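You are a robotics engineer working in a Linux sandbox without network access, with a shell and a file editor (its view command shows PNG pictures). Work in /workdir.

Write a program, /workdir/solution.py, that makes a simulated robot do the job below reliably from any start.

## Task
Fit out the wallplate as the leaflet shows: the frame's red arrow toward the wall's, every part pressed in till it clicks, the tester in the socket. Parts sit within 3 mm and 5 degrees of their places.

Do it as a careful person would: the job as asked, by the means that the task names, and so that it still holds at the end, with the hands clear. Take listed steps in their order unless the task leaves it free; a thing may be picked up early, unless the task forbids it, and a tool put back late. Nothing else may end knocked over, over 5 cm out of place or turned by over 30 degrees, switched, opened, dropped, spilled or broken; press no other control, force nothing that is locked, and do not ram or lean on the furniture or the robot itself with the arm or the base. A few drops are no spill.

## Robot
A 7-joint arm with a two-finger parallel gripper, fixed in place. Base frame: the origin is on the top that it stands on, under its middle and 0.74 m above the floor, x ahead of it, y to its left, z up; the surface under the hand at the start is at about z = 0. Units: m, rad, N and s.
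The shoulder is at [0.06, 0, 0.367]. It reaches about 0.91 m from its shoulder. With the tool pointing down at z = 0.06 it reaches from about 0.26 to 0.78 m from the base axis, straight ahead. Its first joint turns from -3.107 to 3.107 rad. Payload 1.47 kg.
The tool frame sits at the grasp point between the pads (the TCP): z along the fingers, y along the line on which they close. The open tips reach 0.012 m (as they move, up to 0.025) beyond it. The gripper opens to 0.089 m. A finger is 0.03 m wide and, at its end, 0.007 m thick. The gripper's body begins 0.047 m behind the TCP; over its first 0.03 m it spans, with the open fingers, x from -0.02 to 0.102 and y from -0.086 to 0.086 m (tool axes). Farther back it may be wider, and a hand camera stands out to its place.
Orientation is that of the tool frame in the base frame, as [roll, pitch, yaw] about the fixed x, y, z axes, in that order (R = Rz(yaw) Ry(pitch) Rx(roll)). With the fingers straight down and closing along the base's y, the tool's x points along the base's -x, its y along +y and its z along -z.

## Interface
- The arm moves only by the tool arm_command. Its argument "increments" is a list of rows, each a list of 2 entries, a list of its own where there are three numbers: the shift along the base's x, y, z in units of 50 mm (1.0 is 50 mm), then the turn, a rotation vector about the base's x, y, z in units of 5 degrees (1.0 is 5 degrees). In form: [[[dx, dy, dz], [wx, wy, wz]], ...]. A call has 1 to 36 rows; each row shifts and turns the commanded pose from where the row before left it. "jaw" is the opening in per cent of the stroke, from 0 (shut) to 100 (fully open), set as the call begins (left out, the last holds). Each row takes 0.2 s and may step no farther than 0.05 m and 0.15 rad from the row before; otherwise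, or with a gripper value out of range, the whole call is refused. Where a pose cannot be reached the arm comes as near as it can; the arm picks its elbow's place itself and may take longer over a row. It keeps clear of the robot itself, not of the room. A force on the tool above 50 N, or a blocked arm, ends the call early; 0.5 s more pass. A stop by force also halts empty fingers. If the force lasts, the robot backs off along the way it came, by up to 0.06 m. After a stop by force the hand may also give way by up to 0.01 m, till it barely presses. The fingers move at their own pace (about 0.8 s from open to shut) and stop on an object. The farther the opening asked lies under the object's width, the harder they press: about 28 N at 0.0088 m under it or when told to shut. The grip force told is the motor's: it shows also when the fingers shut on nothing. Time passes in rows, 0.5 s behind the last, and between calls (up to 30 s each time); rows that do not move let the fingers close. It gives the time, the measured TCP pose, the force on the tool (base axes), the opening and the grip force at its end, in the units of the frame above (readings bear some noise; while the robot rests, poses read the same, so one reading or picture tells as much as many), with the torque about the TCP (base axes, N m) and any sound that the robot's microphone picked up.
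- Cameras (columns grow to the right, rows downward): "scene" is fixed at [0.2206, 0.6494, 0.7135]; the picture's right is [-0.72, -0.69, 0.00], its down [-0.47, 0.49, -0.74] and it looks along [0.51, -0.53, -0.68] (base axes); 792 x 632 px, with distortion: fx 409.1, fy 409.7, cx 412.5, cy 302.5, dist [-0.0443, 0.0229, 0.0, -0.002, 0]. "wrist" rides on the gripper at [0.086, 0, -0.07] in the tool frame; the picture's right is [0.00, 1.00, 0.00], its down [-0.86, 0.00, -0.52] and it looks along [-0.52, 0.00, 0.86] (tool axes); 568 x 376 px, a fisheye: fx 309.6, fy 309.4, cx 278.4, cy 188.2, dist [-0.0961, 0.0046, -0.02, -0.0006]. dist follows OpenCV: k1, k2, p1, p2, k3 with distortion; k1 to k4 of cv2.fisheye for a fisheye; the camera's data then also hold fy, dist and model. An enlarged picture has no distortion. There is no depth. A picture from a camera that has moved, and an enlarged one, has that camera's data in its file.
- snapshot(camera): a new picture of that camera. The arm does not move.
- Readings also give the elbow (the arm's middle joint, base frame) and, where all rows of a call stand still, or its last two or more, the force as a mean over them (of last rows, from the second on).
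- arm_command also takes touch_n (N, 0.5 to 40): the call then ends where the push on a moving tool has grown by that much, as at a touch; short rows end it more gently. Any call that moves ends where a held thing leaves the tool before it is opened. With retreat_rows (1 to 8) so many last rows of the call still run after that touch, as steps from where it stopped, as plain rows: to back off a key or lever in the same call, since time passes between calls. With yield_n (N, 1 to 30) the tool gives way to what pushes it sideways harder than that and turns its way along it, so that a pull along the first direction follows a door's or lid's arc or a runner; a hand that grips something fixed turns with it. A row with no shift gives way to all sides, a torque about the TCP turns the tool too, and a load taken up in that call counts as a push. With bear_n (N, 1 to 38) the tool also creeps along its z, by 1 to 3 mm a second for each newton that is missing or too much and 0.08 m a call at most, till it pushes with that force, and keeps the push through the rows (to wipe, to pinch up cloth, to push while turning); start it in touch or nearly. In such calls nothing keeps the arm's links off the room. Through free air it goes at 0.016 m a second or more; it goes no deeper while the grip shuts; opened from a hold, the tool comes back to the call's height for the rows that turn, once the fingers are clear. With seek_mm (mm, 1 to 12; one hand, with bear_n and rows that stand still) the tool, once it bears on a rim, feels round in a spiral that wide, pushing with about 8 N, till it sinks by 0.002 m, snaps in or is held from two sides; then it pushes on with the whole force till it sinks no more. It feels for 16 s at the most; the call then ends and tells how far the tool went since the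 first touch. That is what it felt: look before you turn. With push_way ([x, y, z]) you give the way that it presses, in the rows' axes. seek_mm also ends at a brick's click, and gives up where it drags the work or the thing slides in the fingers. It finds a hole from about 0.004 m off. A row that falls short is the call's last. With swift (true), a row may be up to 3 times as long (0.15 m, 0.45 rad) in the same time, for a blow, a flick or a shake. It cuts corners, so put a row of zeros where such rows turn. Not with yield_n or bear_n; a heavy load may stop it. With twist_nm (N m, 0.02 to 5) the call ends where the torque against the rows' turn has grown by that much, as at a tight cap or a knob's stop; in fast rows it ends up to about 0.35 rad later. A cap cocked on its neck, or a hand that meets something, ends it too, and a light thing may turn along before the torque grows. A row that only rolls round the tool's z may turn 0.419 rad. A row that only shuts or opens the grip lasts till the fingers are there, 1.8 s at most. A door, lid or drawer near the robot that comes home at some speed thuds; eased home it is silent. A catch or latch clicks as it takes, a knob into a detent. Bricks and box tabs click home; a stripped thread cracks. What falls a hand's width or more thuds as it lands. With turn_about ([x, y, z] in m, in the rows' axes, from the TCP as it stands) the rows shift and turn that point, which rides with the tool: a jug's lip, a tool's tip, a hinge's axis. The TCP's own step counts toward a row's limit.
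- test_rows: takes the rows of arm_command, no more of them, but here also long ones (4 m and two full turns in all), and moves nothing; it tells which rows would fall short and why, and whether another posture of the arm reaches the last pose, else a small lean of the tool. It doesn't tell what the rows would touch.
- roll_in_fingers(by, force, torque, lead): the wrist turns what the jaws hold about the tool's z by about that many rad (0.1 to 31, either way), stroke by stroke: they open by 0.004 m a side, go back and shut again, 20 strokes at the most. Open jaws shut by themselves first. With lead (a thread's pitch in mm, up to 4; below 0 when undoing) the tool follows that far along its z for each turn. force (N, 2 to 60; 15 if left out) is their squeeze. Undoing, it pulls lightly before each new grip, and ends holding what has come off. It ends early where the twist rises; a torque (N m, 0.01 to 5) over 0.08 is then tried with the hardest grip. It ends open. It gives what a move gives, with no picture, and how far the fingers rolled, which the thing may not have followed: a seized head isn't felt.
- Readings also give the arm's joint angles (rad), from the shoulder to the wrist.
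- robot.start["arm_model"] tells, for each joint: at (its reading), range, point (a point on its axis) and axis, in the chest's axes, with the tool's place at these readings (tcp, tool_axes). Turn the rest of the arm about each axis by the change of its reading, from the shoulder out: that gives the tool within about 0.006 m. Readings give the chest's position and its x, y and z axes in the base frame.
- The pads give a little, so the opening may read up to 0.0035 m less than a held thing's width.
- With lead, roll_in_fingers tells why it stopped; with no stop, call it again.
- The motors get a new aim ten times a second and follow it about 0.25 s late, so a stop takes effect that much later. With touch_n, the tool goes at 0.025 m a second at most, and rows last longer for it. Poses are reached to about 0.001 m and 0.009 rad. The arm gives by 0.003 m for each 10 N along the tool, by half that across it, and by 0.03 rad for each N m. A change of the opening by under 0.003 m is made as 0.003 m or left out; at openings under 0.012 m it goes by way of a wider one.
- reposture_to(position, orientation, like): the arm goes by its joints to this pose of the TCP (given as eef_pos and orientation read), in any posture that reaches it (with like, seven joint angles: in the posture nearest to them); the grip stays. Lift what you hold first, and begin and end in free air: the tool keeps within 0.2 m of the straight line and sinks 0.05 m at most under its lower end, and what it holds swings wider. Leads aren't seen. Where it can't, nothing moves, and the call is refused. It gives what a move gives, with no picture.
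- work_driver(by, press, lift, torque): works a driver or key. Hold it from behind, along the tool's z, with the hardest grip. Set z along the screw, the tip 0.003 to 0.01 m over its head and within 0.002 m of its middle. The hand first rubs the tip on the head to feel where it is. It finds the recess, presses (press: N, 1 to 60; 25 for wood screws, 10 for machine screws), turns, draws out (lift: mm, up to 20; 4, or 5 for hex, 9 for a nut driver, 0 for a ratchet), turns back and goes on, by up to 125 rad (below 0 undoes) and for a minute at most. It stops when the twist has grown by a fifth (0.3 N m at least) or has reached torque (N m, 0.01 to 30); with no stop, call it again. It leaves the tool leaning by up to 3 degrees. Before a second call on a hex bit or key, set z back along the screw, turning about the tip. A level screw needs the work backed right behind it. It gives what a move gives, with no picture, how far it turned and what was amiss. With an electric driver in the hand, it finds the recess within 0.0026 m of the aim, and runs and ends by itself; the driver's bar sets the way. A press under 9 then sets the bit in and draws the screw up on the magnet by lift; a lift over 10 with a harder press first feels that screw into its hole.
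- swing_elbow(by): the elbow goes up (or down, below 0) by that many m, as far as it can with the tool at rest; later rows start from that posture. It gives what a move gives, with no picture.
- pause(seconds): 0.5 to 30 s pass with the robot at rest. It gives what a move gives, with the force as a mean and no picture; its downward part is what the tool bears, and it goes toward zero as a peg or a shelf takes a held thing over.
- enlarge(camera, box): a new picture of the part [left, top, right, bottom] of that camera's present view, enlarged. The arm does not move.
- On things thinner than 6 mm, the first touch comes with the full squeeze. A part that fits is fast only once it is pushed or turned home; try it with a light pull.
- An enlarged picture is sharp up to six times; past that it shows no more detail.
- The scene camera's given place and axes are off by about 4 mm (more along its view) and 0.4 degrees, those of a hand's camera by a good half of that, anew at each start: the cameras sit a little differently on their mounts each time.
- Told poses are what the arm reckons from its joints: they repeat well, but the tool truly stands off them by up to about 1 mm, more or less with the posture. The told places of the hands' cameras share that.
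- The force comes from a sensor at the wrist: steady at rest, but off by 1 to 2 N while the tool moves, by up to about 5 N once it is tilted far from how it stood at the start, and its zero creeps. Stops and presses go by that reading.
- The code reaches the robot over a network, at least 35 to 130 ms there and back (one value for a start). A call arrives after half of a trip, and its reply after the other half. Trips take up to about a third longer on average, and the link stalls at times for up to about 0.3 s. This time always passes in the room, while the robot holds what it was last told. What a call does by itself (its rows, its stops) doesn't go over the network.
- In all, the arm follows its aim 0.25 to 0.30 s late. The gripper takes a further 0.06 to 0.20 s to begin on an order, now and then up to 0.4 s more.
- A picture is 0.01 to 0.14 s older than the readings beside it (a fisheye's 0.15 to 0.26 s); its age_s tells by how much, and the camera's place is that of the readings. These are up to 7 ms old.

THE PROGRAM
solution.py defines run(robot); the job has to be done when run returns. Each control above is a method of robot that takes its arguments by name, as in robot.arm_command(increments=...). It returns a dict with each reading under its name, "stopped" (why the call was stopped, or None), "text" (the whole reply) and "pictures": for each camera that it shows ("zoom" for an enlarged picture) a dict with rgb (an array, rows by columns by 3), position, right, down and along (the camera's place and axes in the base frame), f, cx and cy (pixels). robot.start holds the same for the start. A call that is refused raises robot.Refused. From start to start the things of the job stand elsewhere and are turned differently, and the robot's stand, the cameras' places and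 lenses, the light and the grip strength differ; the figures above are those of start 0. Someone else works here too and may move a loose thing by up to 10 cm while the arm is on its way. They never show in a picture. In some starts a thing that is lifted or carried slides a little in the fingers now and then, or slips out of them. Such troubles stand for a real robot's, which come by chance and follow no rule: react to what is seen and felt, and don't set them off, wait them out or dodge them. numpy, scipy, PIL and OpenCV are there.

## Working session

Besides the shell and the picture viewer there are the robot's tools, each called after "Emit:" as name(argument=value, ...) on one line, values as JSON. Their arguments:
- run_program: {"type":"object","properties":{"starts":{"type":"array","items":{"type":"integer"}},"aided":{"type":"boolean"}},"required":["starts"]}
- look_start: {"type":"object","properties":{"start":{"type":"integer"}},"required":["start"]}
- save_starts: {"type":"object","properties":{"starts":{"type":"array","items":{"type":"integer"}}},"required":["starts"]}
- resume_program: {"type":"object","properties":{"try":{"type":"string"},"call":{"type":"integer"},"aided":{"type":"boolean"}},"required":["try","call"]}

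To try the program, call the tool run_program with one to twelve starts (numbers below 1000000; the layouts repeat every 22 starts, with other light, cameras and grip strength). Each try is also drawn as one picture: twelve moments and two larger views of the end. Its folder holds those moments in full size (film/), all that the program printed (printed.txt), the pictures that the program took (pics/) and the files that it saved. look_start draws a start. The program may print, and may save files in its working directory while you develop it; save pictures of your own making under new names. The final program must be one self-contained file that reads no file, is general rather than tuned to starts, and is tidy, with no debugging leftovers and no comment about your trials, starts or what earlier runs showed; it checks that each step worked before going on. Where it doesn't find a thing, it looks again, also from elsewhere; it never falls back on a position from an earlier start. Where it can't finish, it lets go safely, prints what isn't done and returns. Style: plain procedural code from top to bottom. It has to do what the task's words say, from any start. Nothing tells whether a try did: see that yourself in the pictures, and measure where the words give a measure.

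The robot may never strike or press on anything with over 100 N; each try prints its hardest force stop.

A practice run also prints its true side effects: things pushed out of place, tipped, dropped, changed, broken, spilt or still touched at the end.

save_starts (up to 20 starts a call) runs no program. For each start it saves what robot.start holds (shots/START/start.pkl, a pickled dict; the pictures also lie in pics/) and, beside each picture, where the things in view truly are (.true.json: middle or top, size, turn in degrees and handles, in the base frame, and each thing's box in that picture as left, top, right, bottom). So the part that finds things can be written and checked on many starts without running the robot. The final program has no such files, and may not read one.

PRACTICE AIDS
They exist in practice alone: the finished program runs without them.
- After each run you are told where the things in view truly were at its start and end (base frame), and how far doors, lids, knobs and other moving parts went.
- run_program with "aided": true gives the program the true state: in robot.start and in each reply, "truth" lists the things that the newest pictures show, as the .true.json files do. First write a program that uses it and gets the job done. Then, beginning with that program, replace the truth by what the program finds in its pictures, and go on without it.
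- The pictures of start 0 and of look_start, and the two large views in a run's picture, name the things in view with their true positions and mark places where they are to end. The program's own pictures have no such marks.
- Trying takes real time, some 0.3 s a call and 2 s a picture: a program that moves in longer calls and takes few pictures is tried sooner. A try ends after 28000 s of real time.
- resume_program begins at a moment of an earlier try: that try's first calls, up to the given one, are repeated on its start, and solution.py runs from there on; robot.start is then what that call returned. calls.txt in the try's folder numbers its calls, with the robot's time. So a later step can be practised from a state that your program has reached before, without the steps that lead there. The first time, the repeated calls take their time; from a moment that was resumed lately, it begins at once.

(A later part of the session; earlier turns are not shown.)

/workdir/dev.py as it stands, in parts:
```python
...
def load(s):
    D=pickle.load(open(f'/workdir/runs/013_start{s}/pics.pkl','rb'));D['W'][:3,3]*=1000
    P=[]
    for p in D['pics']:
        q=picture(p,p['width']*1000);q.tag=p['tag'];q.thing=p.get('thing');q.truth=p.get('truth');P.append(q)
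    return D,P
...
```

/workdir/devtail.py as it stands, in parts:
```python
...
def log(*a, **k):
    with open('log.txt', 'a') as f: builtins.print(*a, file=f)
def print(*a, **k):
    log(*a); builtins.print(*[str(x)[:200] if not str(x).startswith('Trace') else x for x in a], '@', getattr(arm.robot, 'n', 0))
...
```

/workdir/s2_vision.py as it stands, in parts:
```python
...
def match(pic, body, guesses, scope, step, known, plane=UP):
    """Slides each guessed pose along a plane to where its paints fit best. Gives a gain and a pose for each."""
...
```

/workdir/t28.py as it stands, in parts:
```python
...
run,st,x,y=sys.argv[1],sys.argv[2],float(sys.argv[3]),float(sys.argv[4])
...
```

```bash
cd /workdir && cat dev.py && cat devtail.py && cat lg.sh && cat t28.py && cat t25.py && cat t22.py && ls runs | tail -30
```

```text
import os;os.environ['OPENBLAS_NUM_THREADS']='1'
import pickle,time,sys,glob,json,numpy;numpy.set_printoptions(suppress=True,linewidth=200)
exec(''.join(open(f).read() for f in sorted(glob.glob('/workdir/s[0-9]_*.py'))))
from sheet import sheet
KIND={'grey support frame':'frame','white cover plate':'cover','white dimmer knob':'knob','orange socket tester':'tester','white switch module':'white','blue dimmer module':'blue','yellow bell push module':'yellow','black aerial module':'black','red socket module':'red'}
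SETS=(0,3,5,8,10,11,12,13,15,18,20,21)
def load(s):
    D=pickle.load(open(f'/workdir/runs/013_start{s}/pics.pkl','rb'));D['W'][:3,3]*=1000
    P=[]
    for p in D['pics']:
        q=picture(p,p['width']*1000);q.tag=p['tag'];q.thing=p.get('thing');q.truth=p.get('truth');P.append(q)
    return D,P
def draw(pic,body,T,known=(),im=None):
    im=np.ascontiguousarray(pic.rgb[:,:,::-1]).copy() if im is None else im
    idx,w=edges_seen(pic,body,T,known)
    for a,b in zip(pixels(pic,moved(T,body.marks[idx]))[0],w): cv2.circle(im,tuple(np.round(a*16).astype(int)),24,(0,255,0) if b==1 else (255,0,255),-1,cv2.LINE_AA,4)
    return im
COL=np.array([(0,110,0),(30,30,30),(150,120,120),(255,255,255),(0,0,255),(0,128,255),(0,255,255),(255,0,0),(60,110,150)],np.uint8)
def labels(pic): return COL[paint_fits(blurred(pic,1)).argmax(-1)]
exec(open('/workdir/devtail.py').read().split('real_run')[0])
log=lambda *a,**k: builtins.print(*a)
print=builtins.print
def shot(run,n,gap=60):
    f=sorted(glob.glob(f'/workdir/runs/{run}/pics/*.json'))[n] if isinstance(n,int) else f'/workdir/runs/{run}/pics/{n}.json'
    d=json.load(open(f));d['rgb']=cv2.imread(f[:-5]+'.png')[:,:,::-1].copy();p=picture(d,gap);p.name=f.split('/')[-1][:-5];return p
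def shots(run,lo=0,hi=9999): return [f.split('/')[-1][:-5] for f in sorted(glob.glob(f'/workdir/runs/{run}/pics/*.json'),key=lambda f:int(f.split('/')[-1].split('_')[0])) if 'true' not in f and lo<=int(f.split('/')[-1].split('_')[0])<=hi]
def bycall(run,lo,hi):
    calls=[int(l.split()[0]) for l in open(f'/workdir/runs/{run}/calls.txt') if l.split()[-1] in ('enlarge','snapshot')]
    names=[n for n in shots(run) if not n.startswith('000')]
    return [n for c,n in zip(calls,names) if lo<=c<=hi]


import pickle, time, traceback, builtins
def log(*a, **k):
    with open('log.txt', 'a') as f: builtins.print(*a, file=f)
def print(*a, **k):
    log(*a); builtins.print(*[str(x)[:200] if not str(x).startswith('Trace') else x for x in a], '@', getattr(arm.robot, 'n', 0))
class Counted:
    def __init__(self, robot): self.r, self.n, self.start, self.Refused = robot, 0, robot.start, robot.Refused
    def __getattr__(self, name):
        def call(**kw):
            self.n += 1
            try: rep = getattr(self.r, name)(**kw)
            except self.Refused as x:
                log('    REFUSED', self.n, name, str(x)[:90]); raise
            if 't' in rep: self.t = rep['t']
            if 'truth' in rep and rep['truth']: self.truth = rep['truth']
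            if rep.get('stopped') and 'as much as was asked' not in rep['stopped']: log('    STOP', self.n, name, rep['stopped'][:160])
            if rep.get('heard') and rep['heard'] != 'snap': log('    HEARD', self.n, name, rep['heard'])
            return rep
        return call
if 'hook' not in globals():
    def hook(*a): pass
def checkpoint(seat):
    i = [k for k, s in enumerate(STEPS) if s is seat][0] if seat is not None else 'x'
    log('STEP', i, getattr(seat, 'kind', ''), 'call', arm.robot.n, 't', round(arm.robot.t), 'cpu', round(time.process_time()), flush=True)
    pickle.dump(dict(eyes=vars(eyes), model=arm.model, lens=arm.lens, n=arm.robot.n, wall=room.wall, fitted=[([k for k in SHAPES if SHAPES[k] is b][0], T) for b, T in room.fitted],
                     clutter=room.clutter.astype(np.uint16), table=room.table,
                     paints=None if room.paints is None else cv2.imencode('.png', np.uint8(room.paints.reshape(500, -1) * 255))[1]), open(f'state{i}.pkl', 'wb'))
def restore(path):
    d = pickle.load(open(path, 'rb')); vars(eyes).update(d['eyes']); arm.model, arm.lens = d['model'], d['lens']
    room.wall, room.fitted, room.clutter, room.table = d['wall'], [(SHAPES[k], T) for k, T in d['fitted']], d['clutter'].astype(np.float32), d['table']
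    if d['paints'] is not None: room.paints = cv2.imdecode(d['paints'], 0).reshape(500, 720, -1).astype(np.float32) / 255
    arm.snaps, arm.pops = len(room.fitted), 0
    redraw(); return d
real_run = run
def run(robot):
    np.set_printoptions(suppress=True, linewidth=200)
    robot = arm.robot = Counted(robot)
    try: (experiment if 'experiment' in globals() else real_run)(robot)
    except Exception: print(traceback.format_exc()[-900:])
    print('END call', robot.n, 't', round(getattr(robot, 't', 0)), 'cpu', round(time.process_time()))
#!/bin/bash
grep -v "STOP.*it sank" $1/${2:-log.txt} | sed 's/stopped in row [0-9]*: //; s/the force on the tool changed.*got/T/; s/it sank and.*measured one/S/; s/None//g; s/  */ /g' | cut -c1-120
from dev import *
run,st,x,y=sys.argv[1],sys.argv[2],float(sys.argv[3]),float(sys.argv[4])
restore(f'runs/{run}/state{st}.pkl')
i,j=int((x+300)/CELL),int((y+900)/CELL);h=room.heights[i-30:i+31:2,j-30:j+31:2][::-1,::-1]
for r in h: print(' '.join('%3d'%v if v else '  .' for v in r))
# offline planning: statistics of the carrying paths
from t7 import *
ONLY=[int(a) for a in sys.argv[1:]] or SETS
st=[]
for s in ONLY:
    D,P=load(s);m=maps[s];room.wall=res[s]['W'];eyes.fix=res[s]['fix'];eyes.white=res[s]['white'];room.fitted=[]
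    room.clutter=m['clutter'].astype(np.float32);room.table=m['table'];room.paints=m['paints'].astype(np.float32);redraw()
    edge=cv2.distanceTransform(np.uint8(room.table),cv2.DIST_L2,5)*CELL
    arm.held=None;read_model(D['start']);note(D['start']);arm.joints=np.array([0,0,0,1.5,0,1.5,0.])
    parts=dict(res[s]['parts']);line='';t0=time.time()
    steps=STEPS if s not in(3,11) else STEPS[:8]+STEPS[9:]
    for seat in steps:
        i=[i for i,v in parts.items() if v[0]==seat.kind][0];k,T,q=parts.pop(i);forget(k,T,P[i]);line+=' '+k[:3]+':'
        for n in range(4):
            arm.held=None
            mv=next_move(k,T,seat)
            if mv is None: line+='FAIL';break
            g=mv.grasp;arm.gap=g.pinch.width;arm.joints=solve(g.run[2][None],g.joints[None],20)[0][0]
            arm.held=SimpleNamespace(kind=k,pose=inverse(g.grip))
            way=find_way(mv.joints)
            if way is None: line+='NOWAY'
            else:
                J=through(way,0.05);pp=(links(J)[0]@arm.held.pose)[:,:3,3]
                st.append((mv.fits,len(J)*0.05,pp[:,2].max(),under(edge,pp).min(),np.linalg.norm(np.diff(pp,axis=0),axis=1).sum(),pp[:,2].mean(),(under(edge,pp)<100).sum()*0.05))
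            line+='%s%d/%d(%.1f)'%("F" if mv.fits else "r" if mv.grasp.pinch.rough else "s",lean_of(mv.grasp.tool),lean_of(mv.run[1]),mv.cost)
            arm.joints=mv.joints
            if mv.fits:
                room.fitted.append((SHAPES[k],mv.goal));redraw();break
            T=mv.goal
    print(s,line,round(time.time()-t0),flush=True)
st=np.array(st)
print('swing, top, edge, length, mean z, swing near the edge')
for f in (0,1):
    a=st[st[:,0]==f,1:];print('fits',f,len(a),'mean',a.mean(0).round(2),'p10',np.percentile(a,10,axis=0).round(1),'p90',np.percentile(a,90,axis=0).round(1))
from dev import *
def tile(run,names,size=400):
    return [cv2.putText(cv2.resize(cv2.imread(f'runs/{run}/pics/{n}.png'),(size,size),interpolation=cv2.INTER_AREA),run[4:]+' '+n,(4,14),0,0.5,(0,255,255),1) for n in names]
def zooms(run,lo,hi): return [n for n in bycall(run,lo,hi) if "zoom" in n]
if __name__=='__main__':
    a=sys.argv[1:];ims=[]
    for i in range(0,len(a),3): ims+=tile(a[i],zooms(a[i],int(a[i+1]),int(a[i+2])))
    print(len(ims));sheet(ims,'tmp/a.png',4)
018_start5
018_start6
018_start7
018_start8
018_start9
019_start7
020_start11
020_start12
020_start13
020_start14
020_start15
020_start16
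020_start17
020_start18
020_start19
020_start20
020_start21
020_start3
021_start10
021_start11
021_start15
021_start16
021_start17
021_start18
021_start19
021_start2
021_start3
021_start4
021_start5
021_start9
```

```bash
cd /workdir && grep -n -A60 "tester" runs/021_start18/log.txt | head -120; python3 - <<'E'
import json,glob
for s in range(22):
    for f in glob.glob(f'shots/{s}/pics/*scene*.true.json')[:1]:
        d=json.load(open(f))
        d = d if isinstance(d,list) else d.get('things',d)
        if s==18: print(d)
E
```

```text
147:STEP 8 tester call 545 t 869 cpu 89
148:  identify tester tester 0.82 [172.2  58.9  11.1] [ 86. -31. -31.]
149-  margin 5
150-  margin 9
151-  margin 59
152-  move False 5.0 lean 30 30 gap 33 [410. 345.  11.]
153-  last 0.85 [ 0.2 -0.1  0. ]
154:Trouble with the tester part: the fingers did not close on the tester part as they should.
155-  survey 8
156-  strange []
157:  identify tester tester 0.75 [167.9  52.   11.1] [ 86. -32. -32.]
158-  margin 30
159-  move False 6.7 lean 45 45 gap 39 [382. 345.  11.]
160-  last 0.8 [-0.2 -0.3  0. ]
161:Trouble with the tester part: the fingers did not close on the tester part as they should.
162-  survey 8
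163-  strange []
164:  identify tester tester 0.7 [162.1  46.2  11.1] [ 85. -35. -35.]
165-  margin 12
166-  margin 72
167-  move False 6.9 lean 45 45 gap 39 [382. 345.  11.]
168-  last 0.8 [-0.1 -0.1  0. ]
169:Trouble with the tester part: the fingers did not close on the tester part as they should.
170-  survey 8
171-  strange []
172:  identify tester tester 0.8 [156.5  40.3  11.1] [ 85. -35. -35.]
173-  margin 40
174-  move False 8.1 lean 45 45 gap 30 [384. 345.  11.]
175-  last 0.78 [-0.2 -0.1  0. ]
176:Trouble with the tester part: the fingers did not close on the tester part as they should.
177-  survey 8
178-  strange []
179:  identify tester tester 0.68 [152.3  34.3  11.1] [ 86. -32. -32.]
180-  margin 40
181:Trouble with the tester part: there is no way to take the tester part.
182-  survey 8
183-  strange []
184:  identify tester tester 0.67 [152.3  34.5  11.1] [ 86. -32. -32.]
185-  margin 39
186:Trouble with the tester part: there is no way to take the tester part.
187-  survey 8
188-  strange []
189:  identify tester tester 0.76 [152.5  34.   11.1] [ 86. -32. -32.]
190-  margin 40
191:Trouble with the tester part: there is no way to take the tester part.
192-  survey 8
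193-  strange []
194:  identify tester tester 0.81 [152.6  34.1  11.1] [ 86. -32. -32.]
195-  margin 47
196:Trouble with the tester part: there is no way to take the tester part.
197-  survey 8
198-  strange []
199:  identify tester tester 0.15 [132.9  -2.   19. ] [-44.  82.  44.]
200-    REFUSED 1106 reposture_to it found no way there; nothing moved
201:Trouble with the tester part: the arm fell short of its aim.
202-  survey 8
203-  strange []
204:  identify tester tester 0.06 [132.3  -1.8  19. ] [-50.  80.  50.]
205:  identify tester tester 0.0 [  34.1 -193.2   45. ] [165.  71.  -0.]
206:  identify tester tester 0.16 [ 123.5 -319.9   45. ] [155.  92.   0.]
207:  identify tester tester 0.0 [  71.6 -262.2   45. ] [163.  75.  -0.]
208:  identify tester tester 0.09 [-114.3 -288.8   45. ] [ -95. -153.    0.]
209:  identify tester tester 0.0 [-171.8 -339.4   45. ] [180.  12.   0.]
210:  identify tester tester 0.0 [ 577.1 -211.2   19. ] [-21.  88.  21.]
211-  strange [0.783]
212:  identify tester tester 0.57 [152.6  34.   11.6] [ 87. -32. -31.]
213-  margin 85
214:Trouble with the tester part: there is no way to take the tester part.
215:Stopped: the tester part did not click home. Not fitted: tester, knob
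216-END call 1237 t 1860 cpu 242
[{'name': 'grey support frame', 'centre': [0.476, 0.387, 0.006], 'size': [0.112, 0.112, 0.012], 'yaw': 89.0, 'tilt': 0, 'foot_top_z': [0.0, 0.013], 'box': [272, 253, 321, 289]}, {'name': 'white switch module', 'centre': [0.36, 0.22, 0.011], 'size': [0.047, 0.024, 0.03], 'yaw': 47.0, 'tilt': 85, 'foot_top_z': [-0.002, 0.024], 'box': [254, 314, 273, 332]}, {'name': 'white switch module', 'centre': [0.285, -0.192, 0.011], 'size': [0.047, 0.024, 0.03], 'yaw': 162.0, 'tilt': 85, 'foot_top_z': [-0.002, 0.024], 'box': [253, 488, 284, 514]}, {'name': 'blue dimmer module', 'centre': [0.23, 0.153, 0.012], 'size': [0.047, 0.024, 0.041], 'yaw': -38.0, 'tilt': 85, 'foot_top_z': [-0.002, 0.025], 'box': [198, 352, 226, 371]}, {'name': 'yellow bell push module', 'centre': [0.596, 0.266, 0.011], 'size': [0.047, 0.024, 0.032], 'yaw': -132.0, 'tilt': 85, 'foot_top_z': [-0.002, 0.024], 'box': [343, 274, 359, 293]}, {'name': 'black aerial module', 'centre': [0.613, 0.138, 0.012], 'size': [0.047, 0.024, 0.04], 'yaw': 11.0, 'tilt': 85, 'foot_top_z': [-0.002, 0.025], 'box': [364, 302, 385, 322]}, {'name': 'red socket module', 'centre': [0.271, 0.284, 0.011], 'size': [0.047, 0.024, 0.03], 'yaw': 24.0, 'tilt': 85, 'foot_top_z': [-0.002, 0.024], 'box': [211, 308, 236, 329]}, {'name': 'white cover plate', 'centre': [0.331, -0.047, 0.006], 'size': [0.124, 0.124, 0.011], 'yaw': -31.0, 'tilt': 0, 'foot_top_z': [0.0, 0.011], 'box': [234, 390, 316, 456]}, {'name': 'white dimmer knob', 'centre': [0.278, 0.072, 0.008], 'size': [0.02, 0.02, 0.015], 'yaw': 25.0, 'tilt': 0, 'foot_top_z': [0.0, 0.015], 'box': [235, 379, 246, 390]}, {'name': 'orange socket tester', 'centre': [0.164, 0.05, 0.011], 'size': [0.038, 0.022, 0.065], 'yaw': -40.0, 'tilt': 90, 'foot_top_z': [0.0, 0.022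], 'box': [163, 397, 197, 431]}, {'name': 'leaflet', 'centre': [0.673, -0.02, 0.133], 'size': [0.42, 0.193, 0.265], 'yaw': -133.0, 'tilt': 0, 'foot_top_z': [0.0, 0.265], 'box': [349, 208, 483, 450]}]
```

```bash
cd /workdir && python3 t22.py 021_start18 545 700 && cp tmp/a.png tmp/b.png; sed -n 545,600p runs/021_start18/calls.txt | head -70; ls runs/021_start18 | head -30
```

```text
14
545 868.9 s arm_command
546 875.4 s reposture_to
547 876.9 s reposture_to
548 878.4 s reposture_to
549 879.5 s pause
550 879.5 s enlarge
551 882.0 s reposture_to
552 883.6 s reposture_to
553 885.3 s reposture_to
554 887.0 s reposture_to
555 888.7 s reposture_to
556 890.4 s reposture_to
557 891.5 s reposture_to
558 892.5 s pause
559 892.6 s enlarge
560 894.1 s reposture_to
561 895.5 s reposture_to
562 897.0 s reposture_to
563 898.0 s reposture_to
564 899.0 s pause
565 899.1 s enlarge
566 903.5 s arm_command
567 905.0 s reposture_to
568 906.5 s reposture_to
569 908.1 s reposture_to
570 909.6 s reposture_to
571 910.6 s pause
572 910.7 s enlarge
573 914.4 s arm_command
574 916.8 s arm_command
575 918.8 s arm_command
576 920.6 s arm_command
577 921.9 s arm_command
578 923.1 s arm_command
579 925.3 s arm_command
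580 926.8 s reposture_to
581 928.1 s reposture_to
582 929.2 s pause
583 929.2 s snapshot
584 931.0 s reposture_to
585 932.1 s pause
586 932.2 s snapshot
587 934.1 s reposture_to
588 935.2 s pause
589 935.2 s snapshot
590 936.7 s reposture_to
591 938.0 s reposture_to
592 939.1 s pause
593 939.1 s snapshot
594 941.4 s reposture_to
595 942.5 s pause
596 942.5 s snapshot
597 943.9 s reposture_to
598 944.9 s pause
599 945.0 s snapshot
600 946.2 s reposture_to
calls.txt
film
film.png
log.txt
pics
printed.txt
solution.py
state0.pkl
state1.pkl
state2.pkl
state3.pkl
state4.pkl
state5.pkl
state6.pkl
state7.pkl
state8.pkl
```

View /workdir/tmp/b.png

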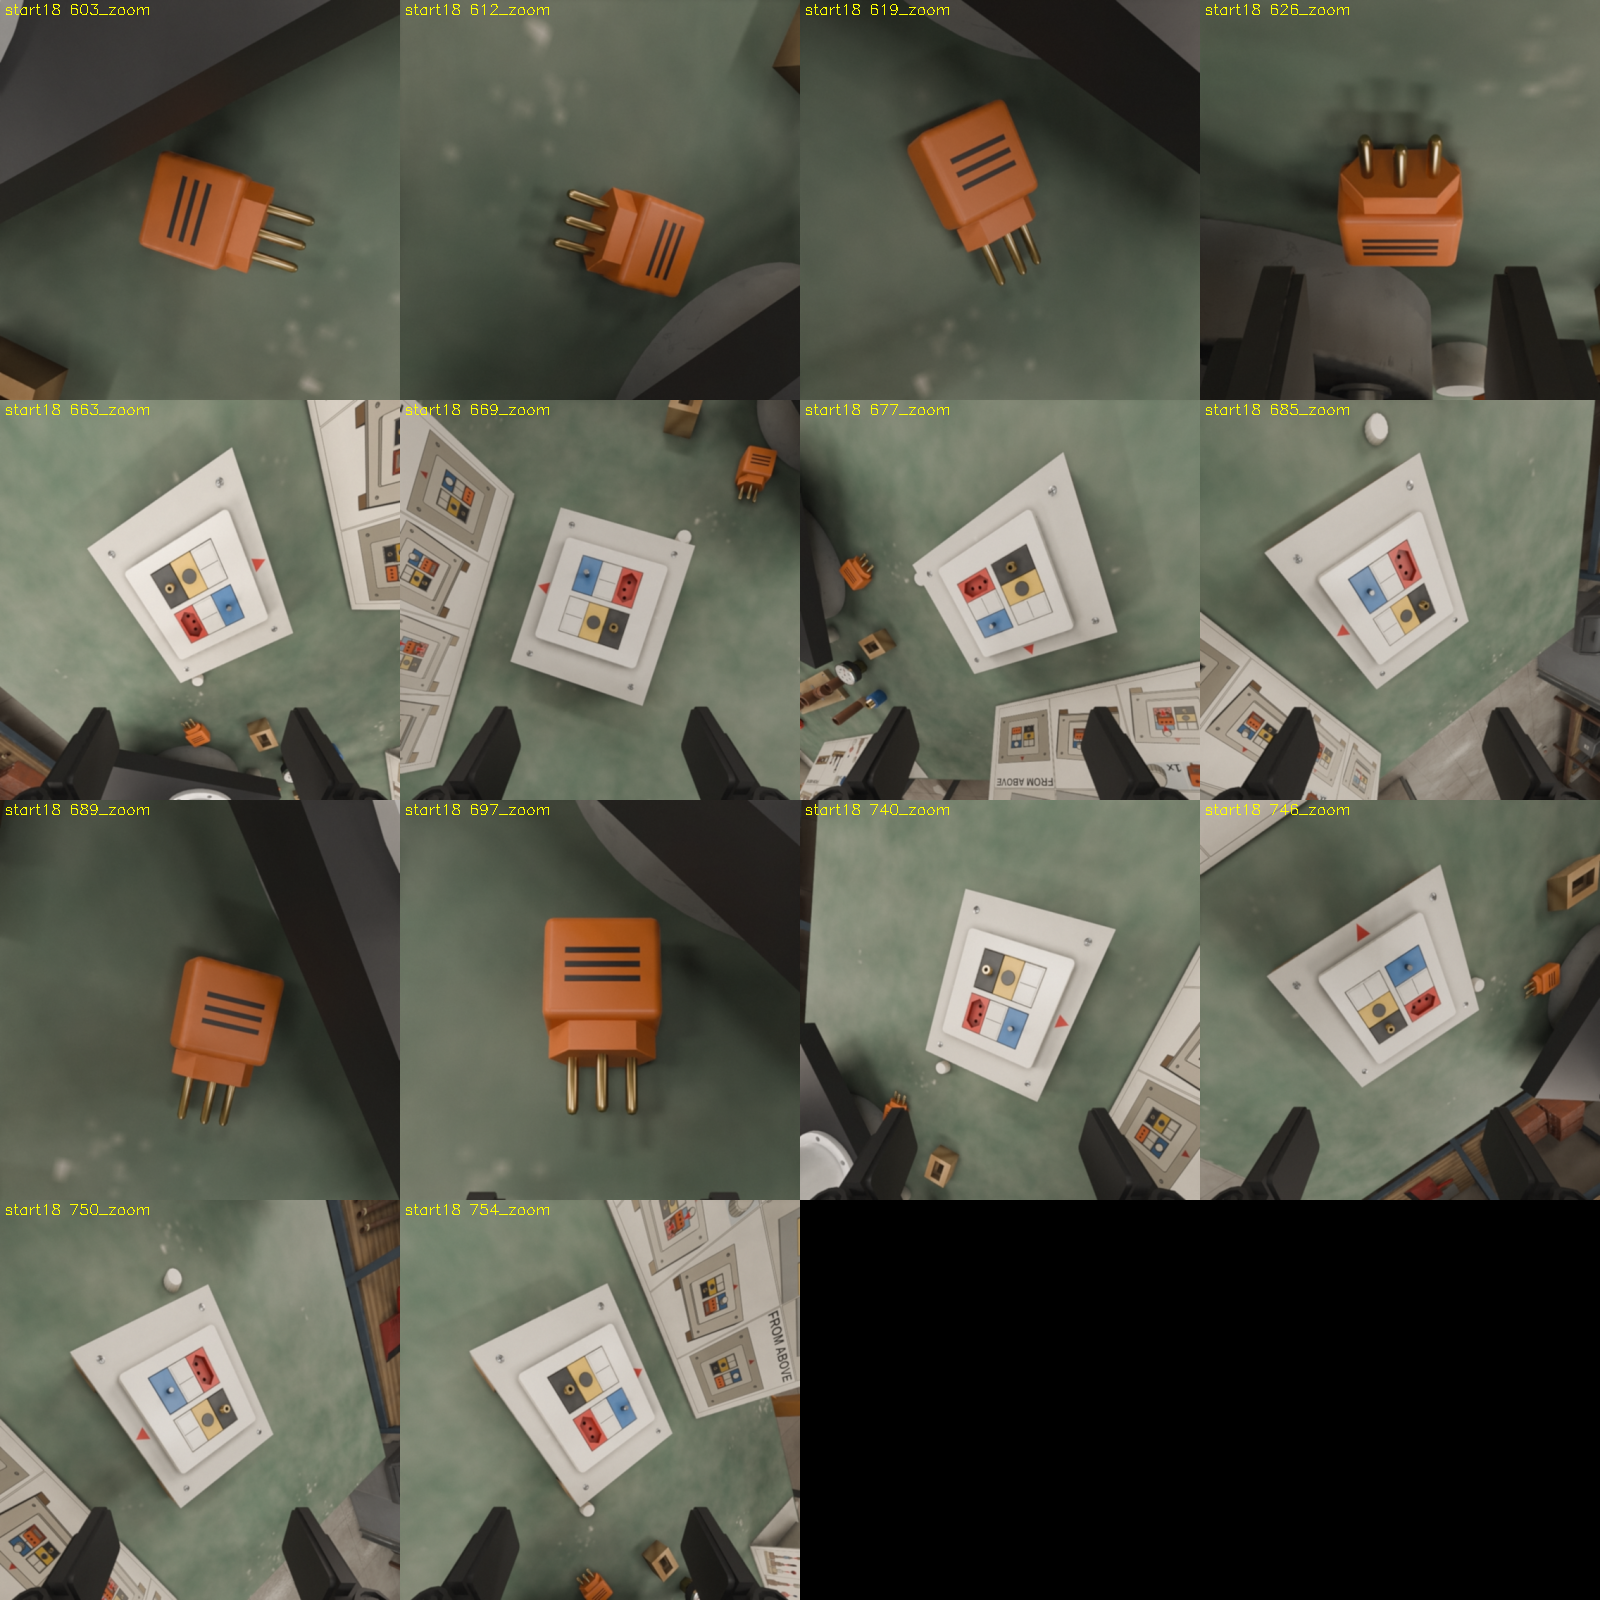

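```bash
cd /workdir; python3 - <<'E'
import glob,re,collections
import numpy as np
good=collections.defaultdict(list);bad=collections.defaultdict(list)
for f in sorted(glob.glob('runs/02[01]_start*/log.txt')):
    L=open(f).read().split('\n')
    for i,l in enumerate(L):
        m=re.match(r'  identify (\w+) (\w+) ([\d.]+) \[([^\]]*)\]',l)
        if m and m[1]==m[2]:
            q=float(m[3])
            nxt=[x for x in L[i+1:i+12] if not x.startswith('  margin')]
            picked=len(nxt)>2 and nxt[0].startswith('  move') and any(x.startswith('  picked') for x in nxt[1:4])
            (good if picked else bad)[m[1]].append(q)
for k in good: print(k,'good',len(good[k]),np.sort(good[k])[:8],'others',np.sort(bad[k])[::-1][:14])
print()
for f in sorted(glob.glob('runs/02[01]_start*/log.txt')):
    L=open(f).read().split('\n')
    tr=[(i,l) for i,l in enumerate(L) if l.startswith('Trouble')]
    s=''
    for i,l in tr:
        if 'slipped' in l or 'slid' in l:
            prev=L[i-1][:22]+'|'+L[i-2][:22]
            found=[x for x in L[i+1:i+30] if re.match(r'  identify (\w+) \1 0\.[5-9]',x)]
            s+='\n     '+l[17:50]+' <'+prev+'> '+(found[0][10:60] if found else '-')
    if f.split('/')[1] not in ['021_start%d'%k for k in (2,4,5,9,10,19)]: print(f.split('/')[1],s)
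E
```

```text
frame good 27 [0.59 0.59 0.66 0.74 0.75 0.79 0.8  0.82] others [0.91 0.9  0.9  0.89 0.88 0.87 0.85 0.85 0.85 0.85 0.84 0.84 0.84 0.84]
black good 72 [0.53 0.57 0.64 0.67 0.67 0.68 0.68 0.68] others [0.93 0.92 0.92 0.89 0.89 0.87 0.86 0.86 0.86 0.85 0.85 0.84 0.84 0.83]
yellow good 71 [0.53 0.54 0.63 0.66 0.67 0.69 0.7  0.71] others [0.93 0.93 0.92 0.92 0.9  0.9  0.89 0.89 0.88 0.88 0.88 0.87 0.87 0.86]
white good 129 [0.56 0.58 0.75 0.78 0.79 0.79 0.8  0.81] others [0.98 0.98 0.97 0.97 0.97 0.97 0.97 0.96 0.96 0.96 0.96 0.96 0.96 0.95]
red good 63 [0.53 0.58 0.63 0.74 0.8  0.81 0.82 0.82] others [0.98 0.96 0.96 0.96 0.95 0.95 0.95 0.95 0.95 0.94 0.93 0.93 0.93 0.92]
blue good 65 [0.54 0.66 0.69 0.7  0.71 0.74 0.74 0.78] others [0.96 0.95 0.95 0.94 0.93 0.93 0.92 0.92 0.92 0.91 0.91 0.91 0.91 0.91]
cover good 26 [0.48 0.52 0.61 0.79 0.8  0.8  0.82 0.91] others [0.93 0.92 0.91 0.87 0.86 0.7  0.65 0.63 0.58 0.53 0.51]
tester good 32 [0.57 0.63 0.68 0.7  0.7  0.7  0.71 0.71] others [0.92 0.9  0.87 0.87 0.84 0.84 0.83 0.83 0.82 0.82 0.81 0.81 0.8  0.77]
knob good 18 [0.57 0.8  0.84 0.85 0.86 0.86 0.86 0.86] others [0.9  0.9  0.9  0.89 0.86 0.8  0.74 0.73 0.71 0.68 0.64 0.49 0.45 0.33]

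020_start11 
020_start12 
     frame part: the frame part has sl <  hold 0.17 [-0.4  0.3|  picked 27.2 of 27.6 >  frame frame 0.94 [  35.4 -518.1   12.5] [  0.  -0
     red part: the red part slipped ou <    STOP 446 arm_comma|  hold 0.93 [0.7 0.4 0>  red red 0.88 [ 612.6 -158.4   22. ] [ 0.  0. 27.]
     blue part: the blue part slipped  <    STOP 664 arm_comma|  picked 41.9 of 42 [ >  blue blue 0.85 [ 534.5 -100.4   22. ] [ 0.  0. 29
020_start13 
020_start14 
     yellow part: the yellow part slip <    STOP 248 arm_comma|  touch [-0.7 -0.4 17.>  yellow yellow 0.6 [547.2 166.6  56.3] [  -1.    2
     white part: the white part slippe <    STOP 324 reposture|  picked 30.4 of 31.4 >  white white 0.95 [692.1 394.8  11.8] [85. 11. 12.
020_start15 
020_start16 
020_start17 
020_start18 
     tester part: the tester part slip <    STOP 599 reposture|  picked 70.8 of 69.9 >  tester tester 0.76 [146.5  42.5  45. ] [121. 134.
020_start19 
020_start20 
020_start21 
     red part: the red part slipped ou <    STOP 348 arm_comma|  picked 49.9 of 52.1 >  red red 0.83 [ 279.7 -425.1   22. ] [ 0.  0. 20.]
020_start3 
     yellow part: the yellow part slip <    STOP 203 reposture|    HEARD 202 repostur> -
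021_start11 
021_start15 
     red part: the red part slipped ou <    STOP 346 arm_comma|  hold 0.98 [ 1.7 -0. >  red red 0.86 [433.6 406.9  11.9] [ 57. -78. -84.]
     white part: the white part has sl <  hold 0.66 [ 3.2  0.2|  picked 42.0 of 42 [->  white white 0.86 [467.4 347.6  22. ] [ 0. -0. 60.
021_start16 
021_start17 
021_start18 
021_start3 
     white part: the white part slippe <    HEARD 351 repostur|    STOP 351 reposture>  white white 0.81 [ 610.2 -115.4   11.8] [46. 91. 
     red part: the red part slipped ou <    STOP 487 reposture|  picked 46.8 of 46.9 >  red red 0.89 [640.1 -72.4  22. ] [ 0. -0. 60.]
```

```bash
cd /workdir && python3 - <<'E'
import glob,re
import numpy as np
cs=[]
for f in sorted(glob.glob('runs/02[01]_start*/log.txt')):
    L=open(f).read().split('\n')
    for i,l in enumerate(L):
        if l.startswith('STEP'): k=l.split()[2]
        m=re.match(r'  move (\w+) ([\d.-]+)',l)
        if m:
            cs.append(float(m[2]))
            if float(m[2])>4.6: print(f.split('/')[1],k,l[7:60],'|',' / '.join(x.strip()[:26] for x in L[i+2:i+5]))
        if l.startswith('  box'): print(f.split('/')[1],l)
print(np.percentile(cs,[10,50,90,95]),len(cs))
E
python3 t28.py 021_start18 8 165 50
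```

```text
020_start11   box tester None [ 25.  -11.2 -37.4]
020_start12 tester False 5.7 lean 17 17 gap 56.6 [  56. -416.   11.] | picked 42.5 of 46.6 [ 0.4  / set [0.  0.7 0.9] / identify tester tester 0.7
020_start15 frame False 8.3 lean 45 45 gap 24.2 [ 518. -228.   12.] | Trouble with the frame par / survey 8 / strange [0.004 0.002]
020_start15 frame False 9.5 lean 45 45 gap 18.2 [ 518. -228.   12.] | Trouble with the frame par / survey 8 / strange [0.002 0.002]
020_start15 frame False 9.5 lean 45 45 gap 18.2 [ 518. -228.   12.] | Trouble with the frame par / survey 8 / strange [0.002]
020_start15 frame False 8.6 lean 45 45 gap 24.2 [ 518. -228.   12.] | Trouble with the frame par / survey 8 / strange [0.002]
020_start15 frame False 8.6 lean 45 45 gap 24.2 [ 518. -228.   12.] | Trouble with the frame par / survey 8 / strange [0.002]
020_start15 frame False 8.3 lean 45 45 gap 24.2 [ 520. -230.   12.] | Trouble with the frame par / survey 8 / strange [0.001]
020_start15 frame False 8.3 lean 45 45 gap 24.2 [ 518. -228.   12.] | Trouble with the frame par / survey 8 / strange [0.002]
020_start15 frame False 9.4 lean 45 45 gap 18.2 [ 518. -228.   12.] | Trouble with the frame par / survey 8 / strange [0.002]
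020_start15 frame False 8.6 lean 45 45 gap 24.2 [ 518. -228.   12.] | Trouble with the frame par / survey 8 / strange [0.002]
020_start15 frame False 8.6 lean 45 45 gap 24.2 [ 518. -228.   12.] | Trouble with the frame par / Stopped: the frame part di / END call 809 t 1445 cpu 46
020_start18 tester False 7.2 lean 31 31 gap 79.9 [278. 360.  11.] | picked 70.8 of 69.9 [-1.1  / STOP 599 reposture_to the  / Trouble with the tester pa
021_start11   box tester None [ 25.  -11.3 -37.4]
021_start11   box tester 2.4 [  1.4  -0.6 -37.4]
021_start15 frame False 8.9 lean 45 45 gap 24.2 [ 515. -225.   12.] | picked 8.0 of 8.2 [0.3 0.3 / REFUSED 101 reposture_to i / hold 0.91 [-0.2  0.5 -0.4]
021_start17 yellow False 4.9 lean 30 55 gap 62.9 [298. 332.  22.] | picked 46.9 of 46.9 [-0.3  / hold 0.98 [ 1.  -0.5  0.2] / set [ 0.5 -0.3  1.2]
021_start17 white False 4.9 lean 30 56 gap 62.9 [298. 332.  22.] | picked 46.9 of 46.9 [-0.1  / hold 0.98 [0.4 0.4 0.2] [  / set [ 0.3 -0.1  1.2]
021_start17 white False 5.2 lean 0 0 gap 64.2 [468. 342.  12.] | picked 46.9 of 48.2 [ 0.3  / set [-0.7  0.3  0.3] / identify white white 0.91 
021_start18 tester False 5.0 lean 30 30 gap 33 [410. 345.  11.] | Trouble with the tester pa / survey 8 / strange []
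021_start18 tester False 6.7 lean 45 45 gap 39 [382. 345.  11.] | Trouble with the tester pa / survey 8 / strange []
021_start18 tester False 6.9 lean 45 45 gap 39 [382. 345.  11.] | Trouble with the tester pa / survey 8 / strange []
021_start18 tester False 8.1 lean 45 45 gap 30 [384. 345.  11.] | Trouble with the tester pa / survey 8 / strange []
021_start19 yellow False 4.8 lean 30 55 gap 62.9 [ 460. -268.   22.] | Trouble with the yellow pa / survey 8 / strange []
021_start19 yellow False 8.5 lean 55 39 gap 56.9 [ 513. -220.   19.] | picked 46.7 of 46.9 [ 0.6  / hold 0.96 [ 0.4 -0.3  1.2] / set [0.3 0.9 0.7]
021_start19 yellow False 4.8 lean 30 56 gap 62.9 [ 465. -272.   22.] | picked 46.7 of 46.9 [-0.3  / hold 0.97 [0.2 0.2 0.1] [- / set [ 0.8 -0.4  1. ]
021_start2 tester False 6.6 lean 55 35 gap 39 [329. 294.  16.] | picked 22.7 of 23 [ 0.2 -0 / hold 0.96 [0.3 0.2 0.9] [0 / set [-0.2  1.   0.2]
021_start3   box tester None [  2.   18.3 -37.4]
021_start3   box tester 2.4 [ -1.4   0.6 -37.4]
021_start4 black False 8.9 lean 1 29 gap 53.9 [ 447. -182.   21.] | picked 46.8 of 46.9 [-0.1  / hold 0.97 [-0.1  0.1  0.1] / set [-0.3  0.6 -2. ]
021_start4 yellow False 5.9 lean 45 45 gap 47.9 [ 447. -185.   12.] | picked 32.0 of 31.9 [-0.9  / hold 0.98 [-0.1 -0.1 -0.4] / set [-0.2 -0.2  0.2]
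021_start9 knob False 11.3 lean 45 45 gap 27.0 [390. 245.   0.] | picked 19.6 of 20.0 [0.4 0 / REFUSED 1875 reposture_to  / STOP 1876 arm_command stop
[0.5  1.95 4.1  4.6 ] 542
  .   .   .   .   .   .   .   .   .   .   .   .   .   .   .   .   .   .   .   .   .   .   .   .   .   .   .   .   .   .   .
  .   .   .   .   .   .   .   .   .   .   .   .   .   .   .   .   .   .   .   .   .   .   .   .   .   .   .   .   .   .   .
  .   .   .   .   .   .   .   .   .   .   .   .   .   .   .   .   .   .   .   .   .   .   .   .   .   .   .   .   .   .   .
  .   .   .   .   .   .   .   .   .   .   .   .   .   .   .   .   .   .   .   .   .   .   .   .   .   .   .   .   .   .   .
  .   .   .   .   .   .   .   .   .   .   .   .   .   .   .   .   .   .   .   .   .   .   .   .   .   .   .   .   .   .   .
  .   .   .   .   .   .   .   .   .   .   .   .   .   .   .   .   .   .   .   .   .   .   .   .   .   .   .   .   .   .   .
  .   .   .   .   .   .   .   .   .   .   .   .   .   .   .   .   .   .   .   .   .   .   .   .   .   .   .   .   .   .   .
  .   .   .   .   .   .   .   .   .   .   .   .   .   .   .   .   .   .   .   .   .   .   .   .   .   .   .   .   .   .   .
  .   .   .   .   .   .   .   .   .   .   .   .   .   .   .   .   .   .   .   .   .   .   .   .   .   .   .   .   .   .   .
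  .   .   .   .   .   .   .   .   .   .   .   .   .   .   .   .   .   .   .   .   .   .   .   .   .   .   .   .   .   .   .
  .   .   .   .   .   .   .   .   .   .   .   .   .   .   .   .   .   .   .   .   .   .   .   .   .   .   .   .   .   .   .
  .   .   .   .   .   .   .   .   .   .   .   .  40  40  50  40   .   .   .   .   .   .   .   .   .   .   .   .   .   .   .
  .   .   .   .   .   .   .   .   .   .   .   .  40  40  50  65  50  40  32  21   .   .   .   .   .   .   .   .   .   .   .
  .   .   .   .   .   .   .   .   .   .   .  26  32  40  50  65  65  50  50  32  26   .   .   .   .   .   .   .   .   .   .
  .   .   .   .   .   .   .   .   .   .   .  26  32  40  50  65  65  65  50  40  32  26   .   .   .   .   .   .   .   .   .
  .   .   .   .   .   .   .   .   .   .   .  26  32  40  50  50  65  65  65  50  40  40  26   .   .   .   .   .   .   .   .
  .   .   .   .   .   .   .   .   .   .   .  21  26  40  50  50  65  65  65  50  50  40  32   .   .   .   .   .   .   .   .
  .   .   .   .   .   .   .   .   .   .   .   .  32  40  40  50  50  65  65  50  50  40  32  26   .   .   .   .   .   .   .
  .   .   .   .   .   .   .   .   .   .   .   .  26  32  40  40  50  50  50  50  40  32  26   .   .   .   .   .   .   .   .
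  .   .   .   .   .   .   .   .   .   .   .   .   .  26  32  40  40  50  50  40  40  32   .   .   .   .   .   .   .   .   .
100 100 100 100 100 100 100 100 100 100 100 100 100 100 100 100 100 100 100 100 100 100 100 100 100 100 100 100 100 100 100
100 100 100 100 100 100 100 100 100 100 100 100 100 100 100 100 100 100 100 100 100 100 100 100 100 100 100 100 100 100 100
100 100 100 100 100 100 100 100 100 100 100 100 100 100 100 100 100 100 100 100 100 100 100 100 100 100 100 100 100 100 100
100 100 100 100 100 100 100 100 100 100 100 100 100 100 100 100 100 100 100 100 430 430 430 430 430 430 430 430 430 430 430
100 100 100 100 100 100 100 100 100 100 100 100 100 100 100 100 100 100 430 430 430 430 430 430 430 430 430 430 430 430 430
100 100 100 100 100 100 100 100 100 100 100 100 100 100 100 100 100 430 430 430 430 430 430 430 430 430 430 430 430 430 430
100 100 100 100 100 100 100 100 100 100 100 100 100 100 100 100 430 430 430 430 430 430 430 430 430 430 430 430 430 430 430
100 100 100 100 100 100 100 100 100 100 100 100 100 100 100 430 430 430 430 430 430 430 430 430 430 430 430 430 430 430 430
100 100 100 100 100 100 100 100 100 100 100 100 100 100 430 430 430 430 430 430 430 430 430 430 430 430 430 430 430 430 430
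100 100 100 100 100 100 100 100 100 100 100 100 100 430 430 430 430 430 430 430 430 430 430 430 430 430 430 430 430 430 430
100 100 100 100 100 100 100 100 100 100 100 100 100 430 430 430 430 430 430 430 430 430 430 430 430 430 430 430 430 430 430
```

```bash
cd /workdir && ./lg.sh runs/021_start9 | sed -n '/STEP 9/,$p' | grep -v "survey\|strange" | head -120
```

```text
STEP 9 knob call 1168 t 1851 cpu 277
 identify knob knob 0.9 [544.2 -96.8 0.1] [-0. -0. -4.]
 margin 31
Trouble with the knob part: there is no way to take the knob part.
 identify knob knob 0.17 [619.9 -1.6 73.5] [ 52. -93. -91.]
 identify knob knob 0.07 [554.7 -7.6 113.1] [ 67. -67. -67.]
 identify knob knob 0.0 [498.6 165.9 76.6] [93. 13. 16.]
 identify knob knob 0.9 [544.3 -96.6 0.1] [-0. -0. -4.]
 margin 30
Trouble with the knob part: there is no way to take the knob part.
 identify knob knob 0.0 [513.2 121.3 63.8] [ 12. 103. 123.]
 identify knob knob 0.25 [ 561. -124.2 10.1] [ 48. -96. -95.]
 identify knob knob 0.0 [319.3 60.3 10.1] [ 73. -64. -63.]
 identify knob knob 0.33 [ 114.7 -143. 10.1] [59. 85. 83.]
 identify knob knob 0.3 [ 128.3 -136.2 10.1] [88. 28. 27.]
 identify knob knob 0.26 [ 128.2 -142.7 0.1] [-0. 0. 3.]
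 REFUSED 1311 reposture_to it found no way there; nothing moved
Trouble with the knob part: the arm fell short of its aim.
 REFUSED 1315 reposture_to it found no way there; nothing moved
 REFUSED 1317 reposture_to it found no way there; nothing moved
 REFUSED 1319 reposture_to it found no way there; nothing moved
 REFUSED 1321 reposture_to it found no way there; nothing moved
 identify knob knob 0.0 [521.3 128.6 62.7] [ 82. -59. -52.]
 identify knob knob 0.0 [504.5 168.4 74.2] [105. 50. 38.]
 identify knob knob 0.26 [ 562.4 -123.1 10.1] [ 45. -99. -97.]
 identify knob knob 0.26 [ 565. -114.5 10.1] [ 80. -53. -52.]
 identify knob knob 0.18 [ 578.7 -110.9 10.1] [ 51. -94. -92.]
 identify knob knob 0.31 [ 129.2 -143.2 0.1] [ 0. -0. -2.]
 identify knob knob 0.16 [ 114.1 -130.8 10.1] [87. 31. 30.]
 identify knob knob 0.29 [ 142.3 -132.1 10.1] [ 79. -54. -53.]
 identify knob knob 0.33 [ 127.5 -137.2 10.1] [91. -3. -3.]
 identify knob knob 0.28 [ 115.1 -124. 10.1] [85. 37. 36.]
 identify knob knob 0.25 [ 511.4 -173.5 10.1] [ 31. -111. -109.]
 identify knob knob 0.29 [774.7 98.7 10.1] [ 85. -40. -39.]
 identify knob knob 0.32 [782.9 97.5 10.1] [ 13. -122. -120.]
 identify knob knob 0.3 [784.2 99. 10.1] [ 54. -90. -89.]
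 identify knob knob 0.26 [ 208.9 -195.7 10.1] [ 59. -85. -84.]
 identify knob knob 0.28 [ 202.6 -191.1 10.1] [ 44. 100. 98.]
 identify knob knob 0.3 [ 202. -171.2 0.1] [-0. -0. -8.]
 identify knob knob 0.32 [ 187.8 -194.6 15. ] [-180. -12. 0.]
 identify knob knob 0.19 [ 170.7 -194.1 10.1] [66. 76. 75.]
 identify knob knob 0.26 [568.5 -99.7 16.5] [25. 11. 57.]
 identify knob knob 0.19 [ 126.5 -142.2 7.5] [-1. -1. 34.]
 identify knob knob 0.0 [ 103.5 -113.3 54.6] [ 29. -106. -113.]
 REFUSED 1573 reposture_to it found no way there; nothing moved
Trouble with the knob part: the arm fell short of its aim.
 REFUSED 1577 reposture_to it found no way there; nothing moved
 REFUSED 1579 reposture_to it found no way there; nothing moved
 REFUSED 1581 reposture_to it found no way there; nothing moved
 REFUSED 1583 reposture_to it found no way there; nothing moved
 identify knob knob 0.14 [609.9 -3.2 73. ] [ -5. 12. -178.]
 identify knob knob 0.08 [573.1 -4.2 98.3] [ 45. -100. -97.]
 identify knob knob 0.26 [ 568.6 -116.5 10.1] [ 52. -92. -91.]
 identify knob knob 0.23 [ 581.8 -105.2 10.1] [ 56. -89. -87.]
 identify knob knob 0.0 [318.3 52. 10.1] [ 61. -83. -81.]
 identify knob knob 0.33 [ 111.7 -141.2 10.1] [58. 86. 85.]
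 identify knob knob 0.45 [ 127.9 -135.6 10.1] [85. 38. 38.]
 margin 0
 margin 0
 margin 22
Trouble with the knob part: there is no way to take the knob part.
 identify knob knob 0.0 [508.2 123.3 57.7] [ 25. 114. 118.]
 identify knob knob 0.49 [498.6 154.2 58.9] [ 31. 78. 116.]
 margin 0
 margin 41
Trouble with the knob part: there is no way to take the knob part.
 identify knob knob 0.9 [544.3 -96.7 0.1] [-0. -0. -4.]
 margin 30
Trouble with the knob part: there is no way to take the knob part.
 identify knob knob 0.16 [595.6 -3.4 78.2] [ 5. 5. -30.]
 identify knob knob 0.0 [507.7 164.5 60.1] [ 80. -31. -37.]
 identify knob knob 0.9 [544.6 -97. 0.1] [-0. -0. 7.]
 margin 30
 move False 11.3 lean 45 45 gap 27.0 [390. 245. 0.]
 last 0.93 [ 0.3 -0. -0. ]
 picked 19.6 of 20.0 [0.4 0. 0.5] bias [-1. 0.4 0.7] [ 0. -0.6 0.1] 0.9
 REFUSED 1875 reposture_to it found no way there; nothing moved
 STOP 1876 arm_command the held thing left the tool; the commanded pose is now the measured one
 HEARD 1876 arm_command thud
Trouble with the knob part: the knob part slipped out of the fingers.
 identify knob knob 0.19 [616.9 7.2 83.4] [ 64. -76. -73.]
 identify knob knob 0.0 [509.4 163.4 67.5] [ 68. -30. -37.]
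 identify knob knob 0.74 [561.8 53.3 10.1] [91. 6. 6.]
 margin 0
 margin 30
Trouble with the knob part: there is no way to take the knob part.
 identify knob knob 0.08 [594.7 2.1 96.4] [ 46. -97. -93.]
 identify knob knob 0.64 [561.7 53.6 10.1] [91. 6. 6.]
 margin 0
 margin 30
Trouble with the knob part: there is no way to take the knob part.
Stopped: the knob part did not click home. Not fitted: knob
END call 2008 t 2998 cpu 453
```

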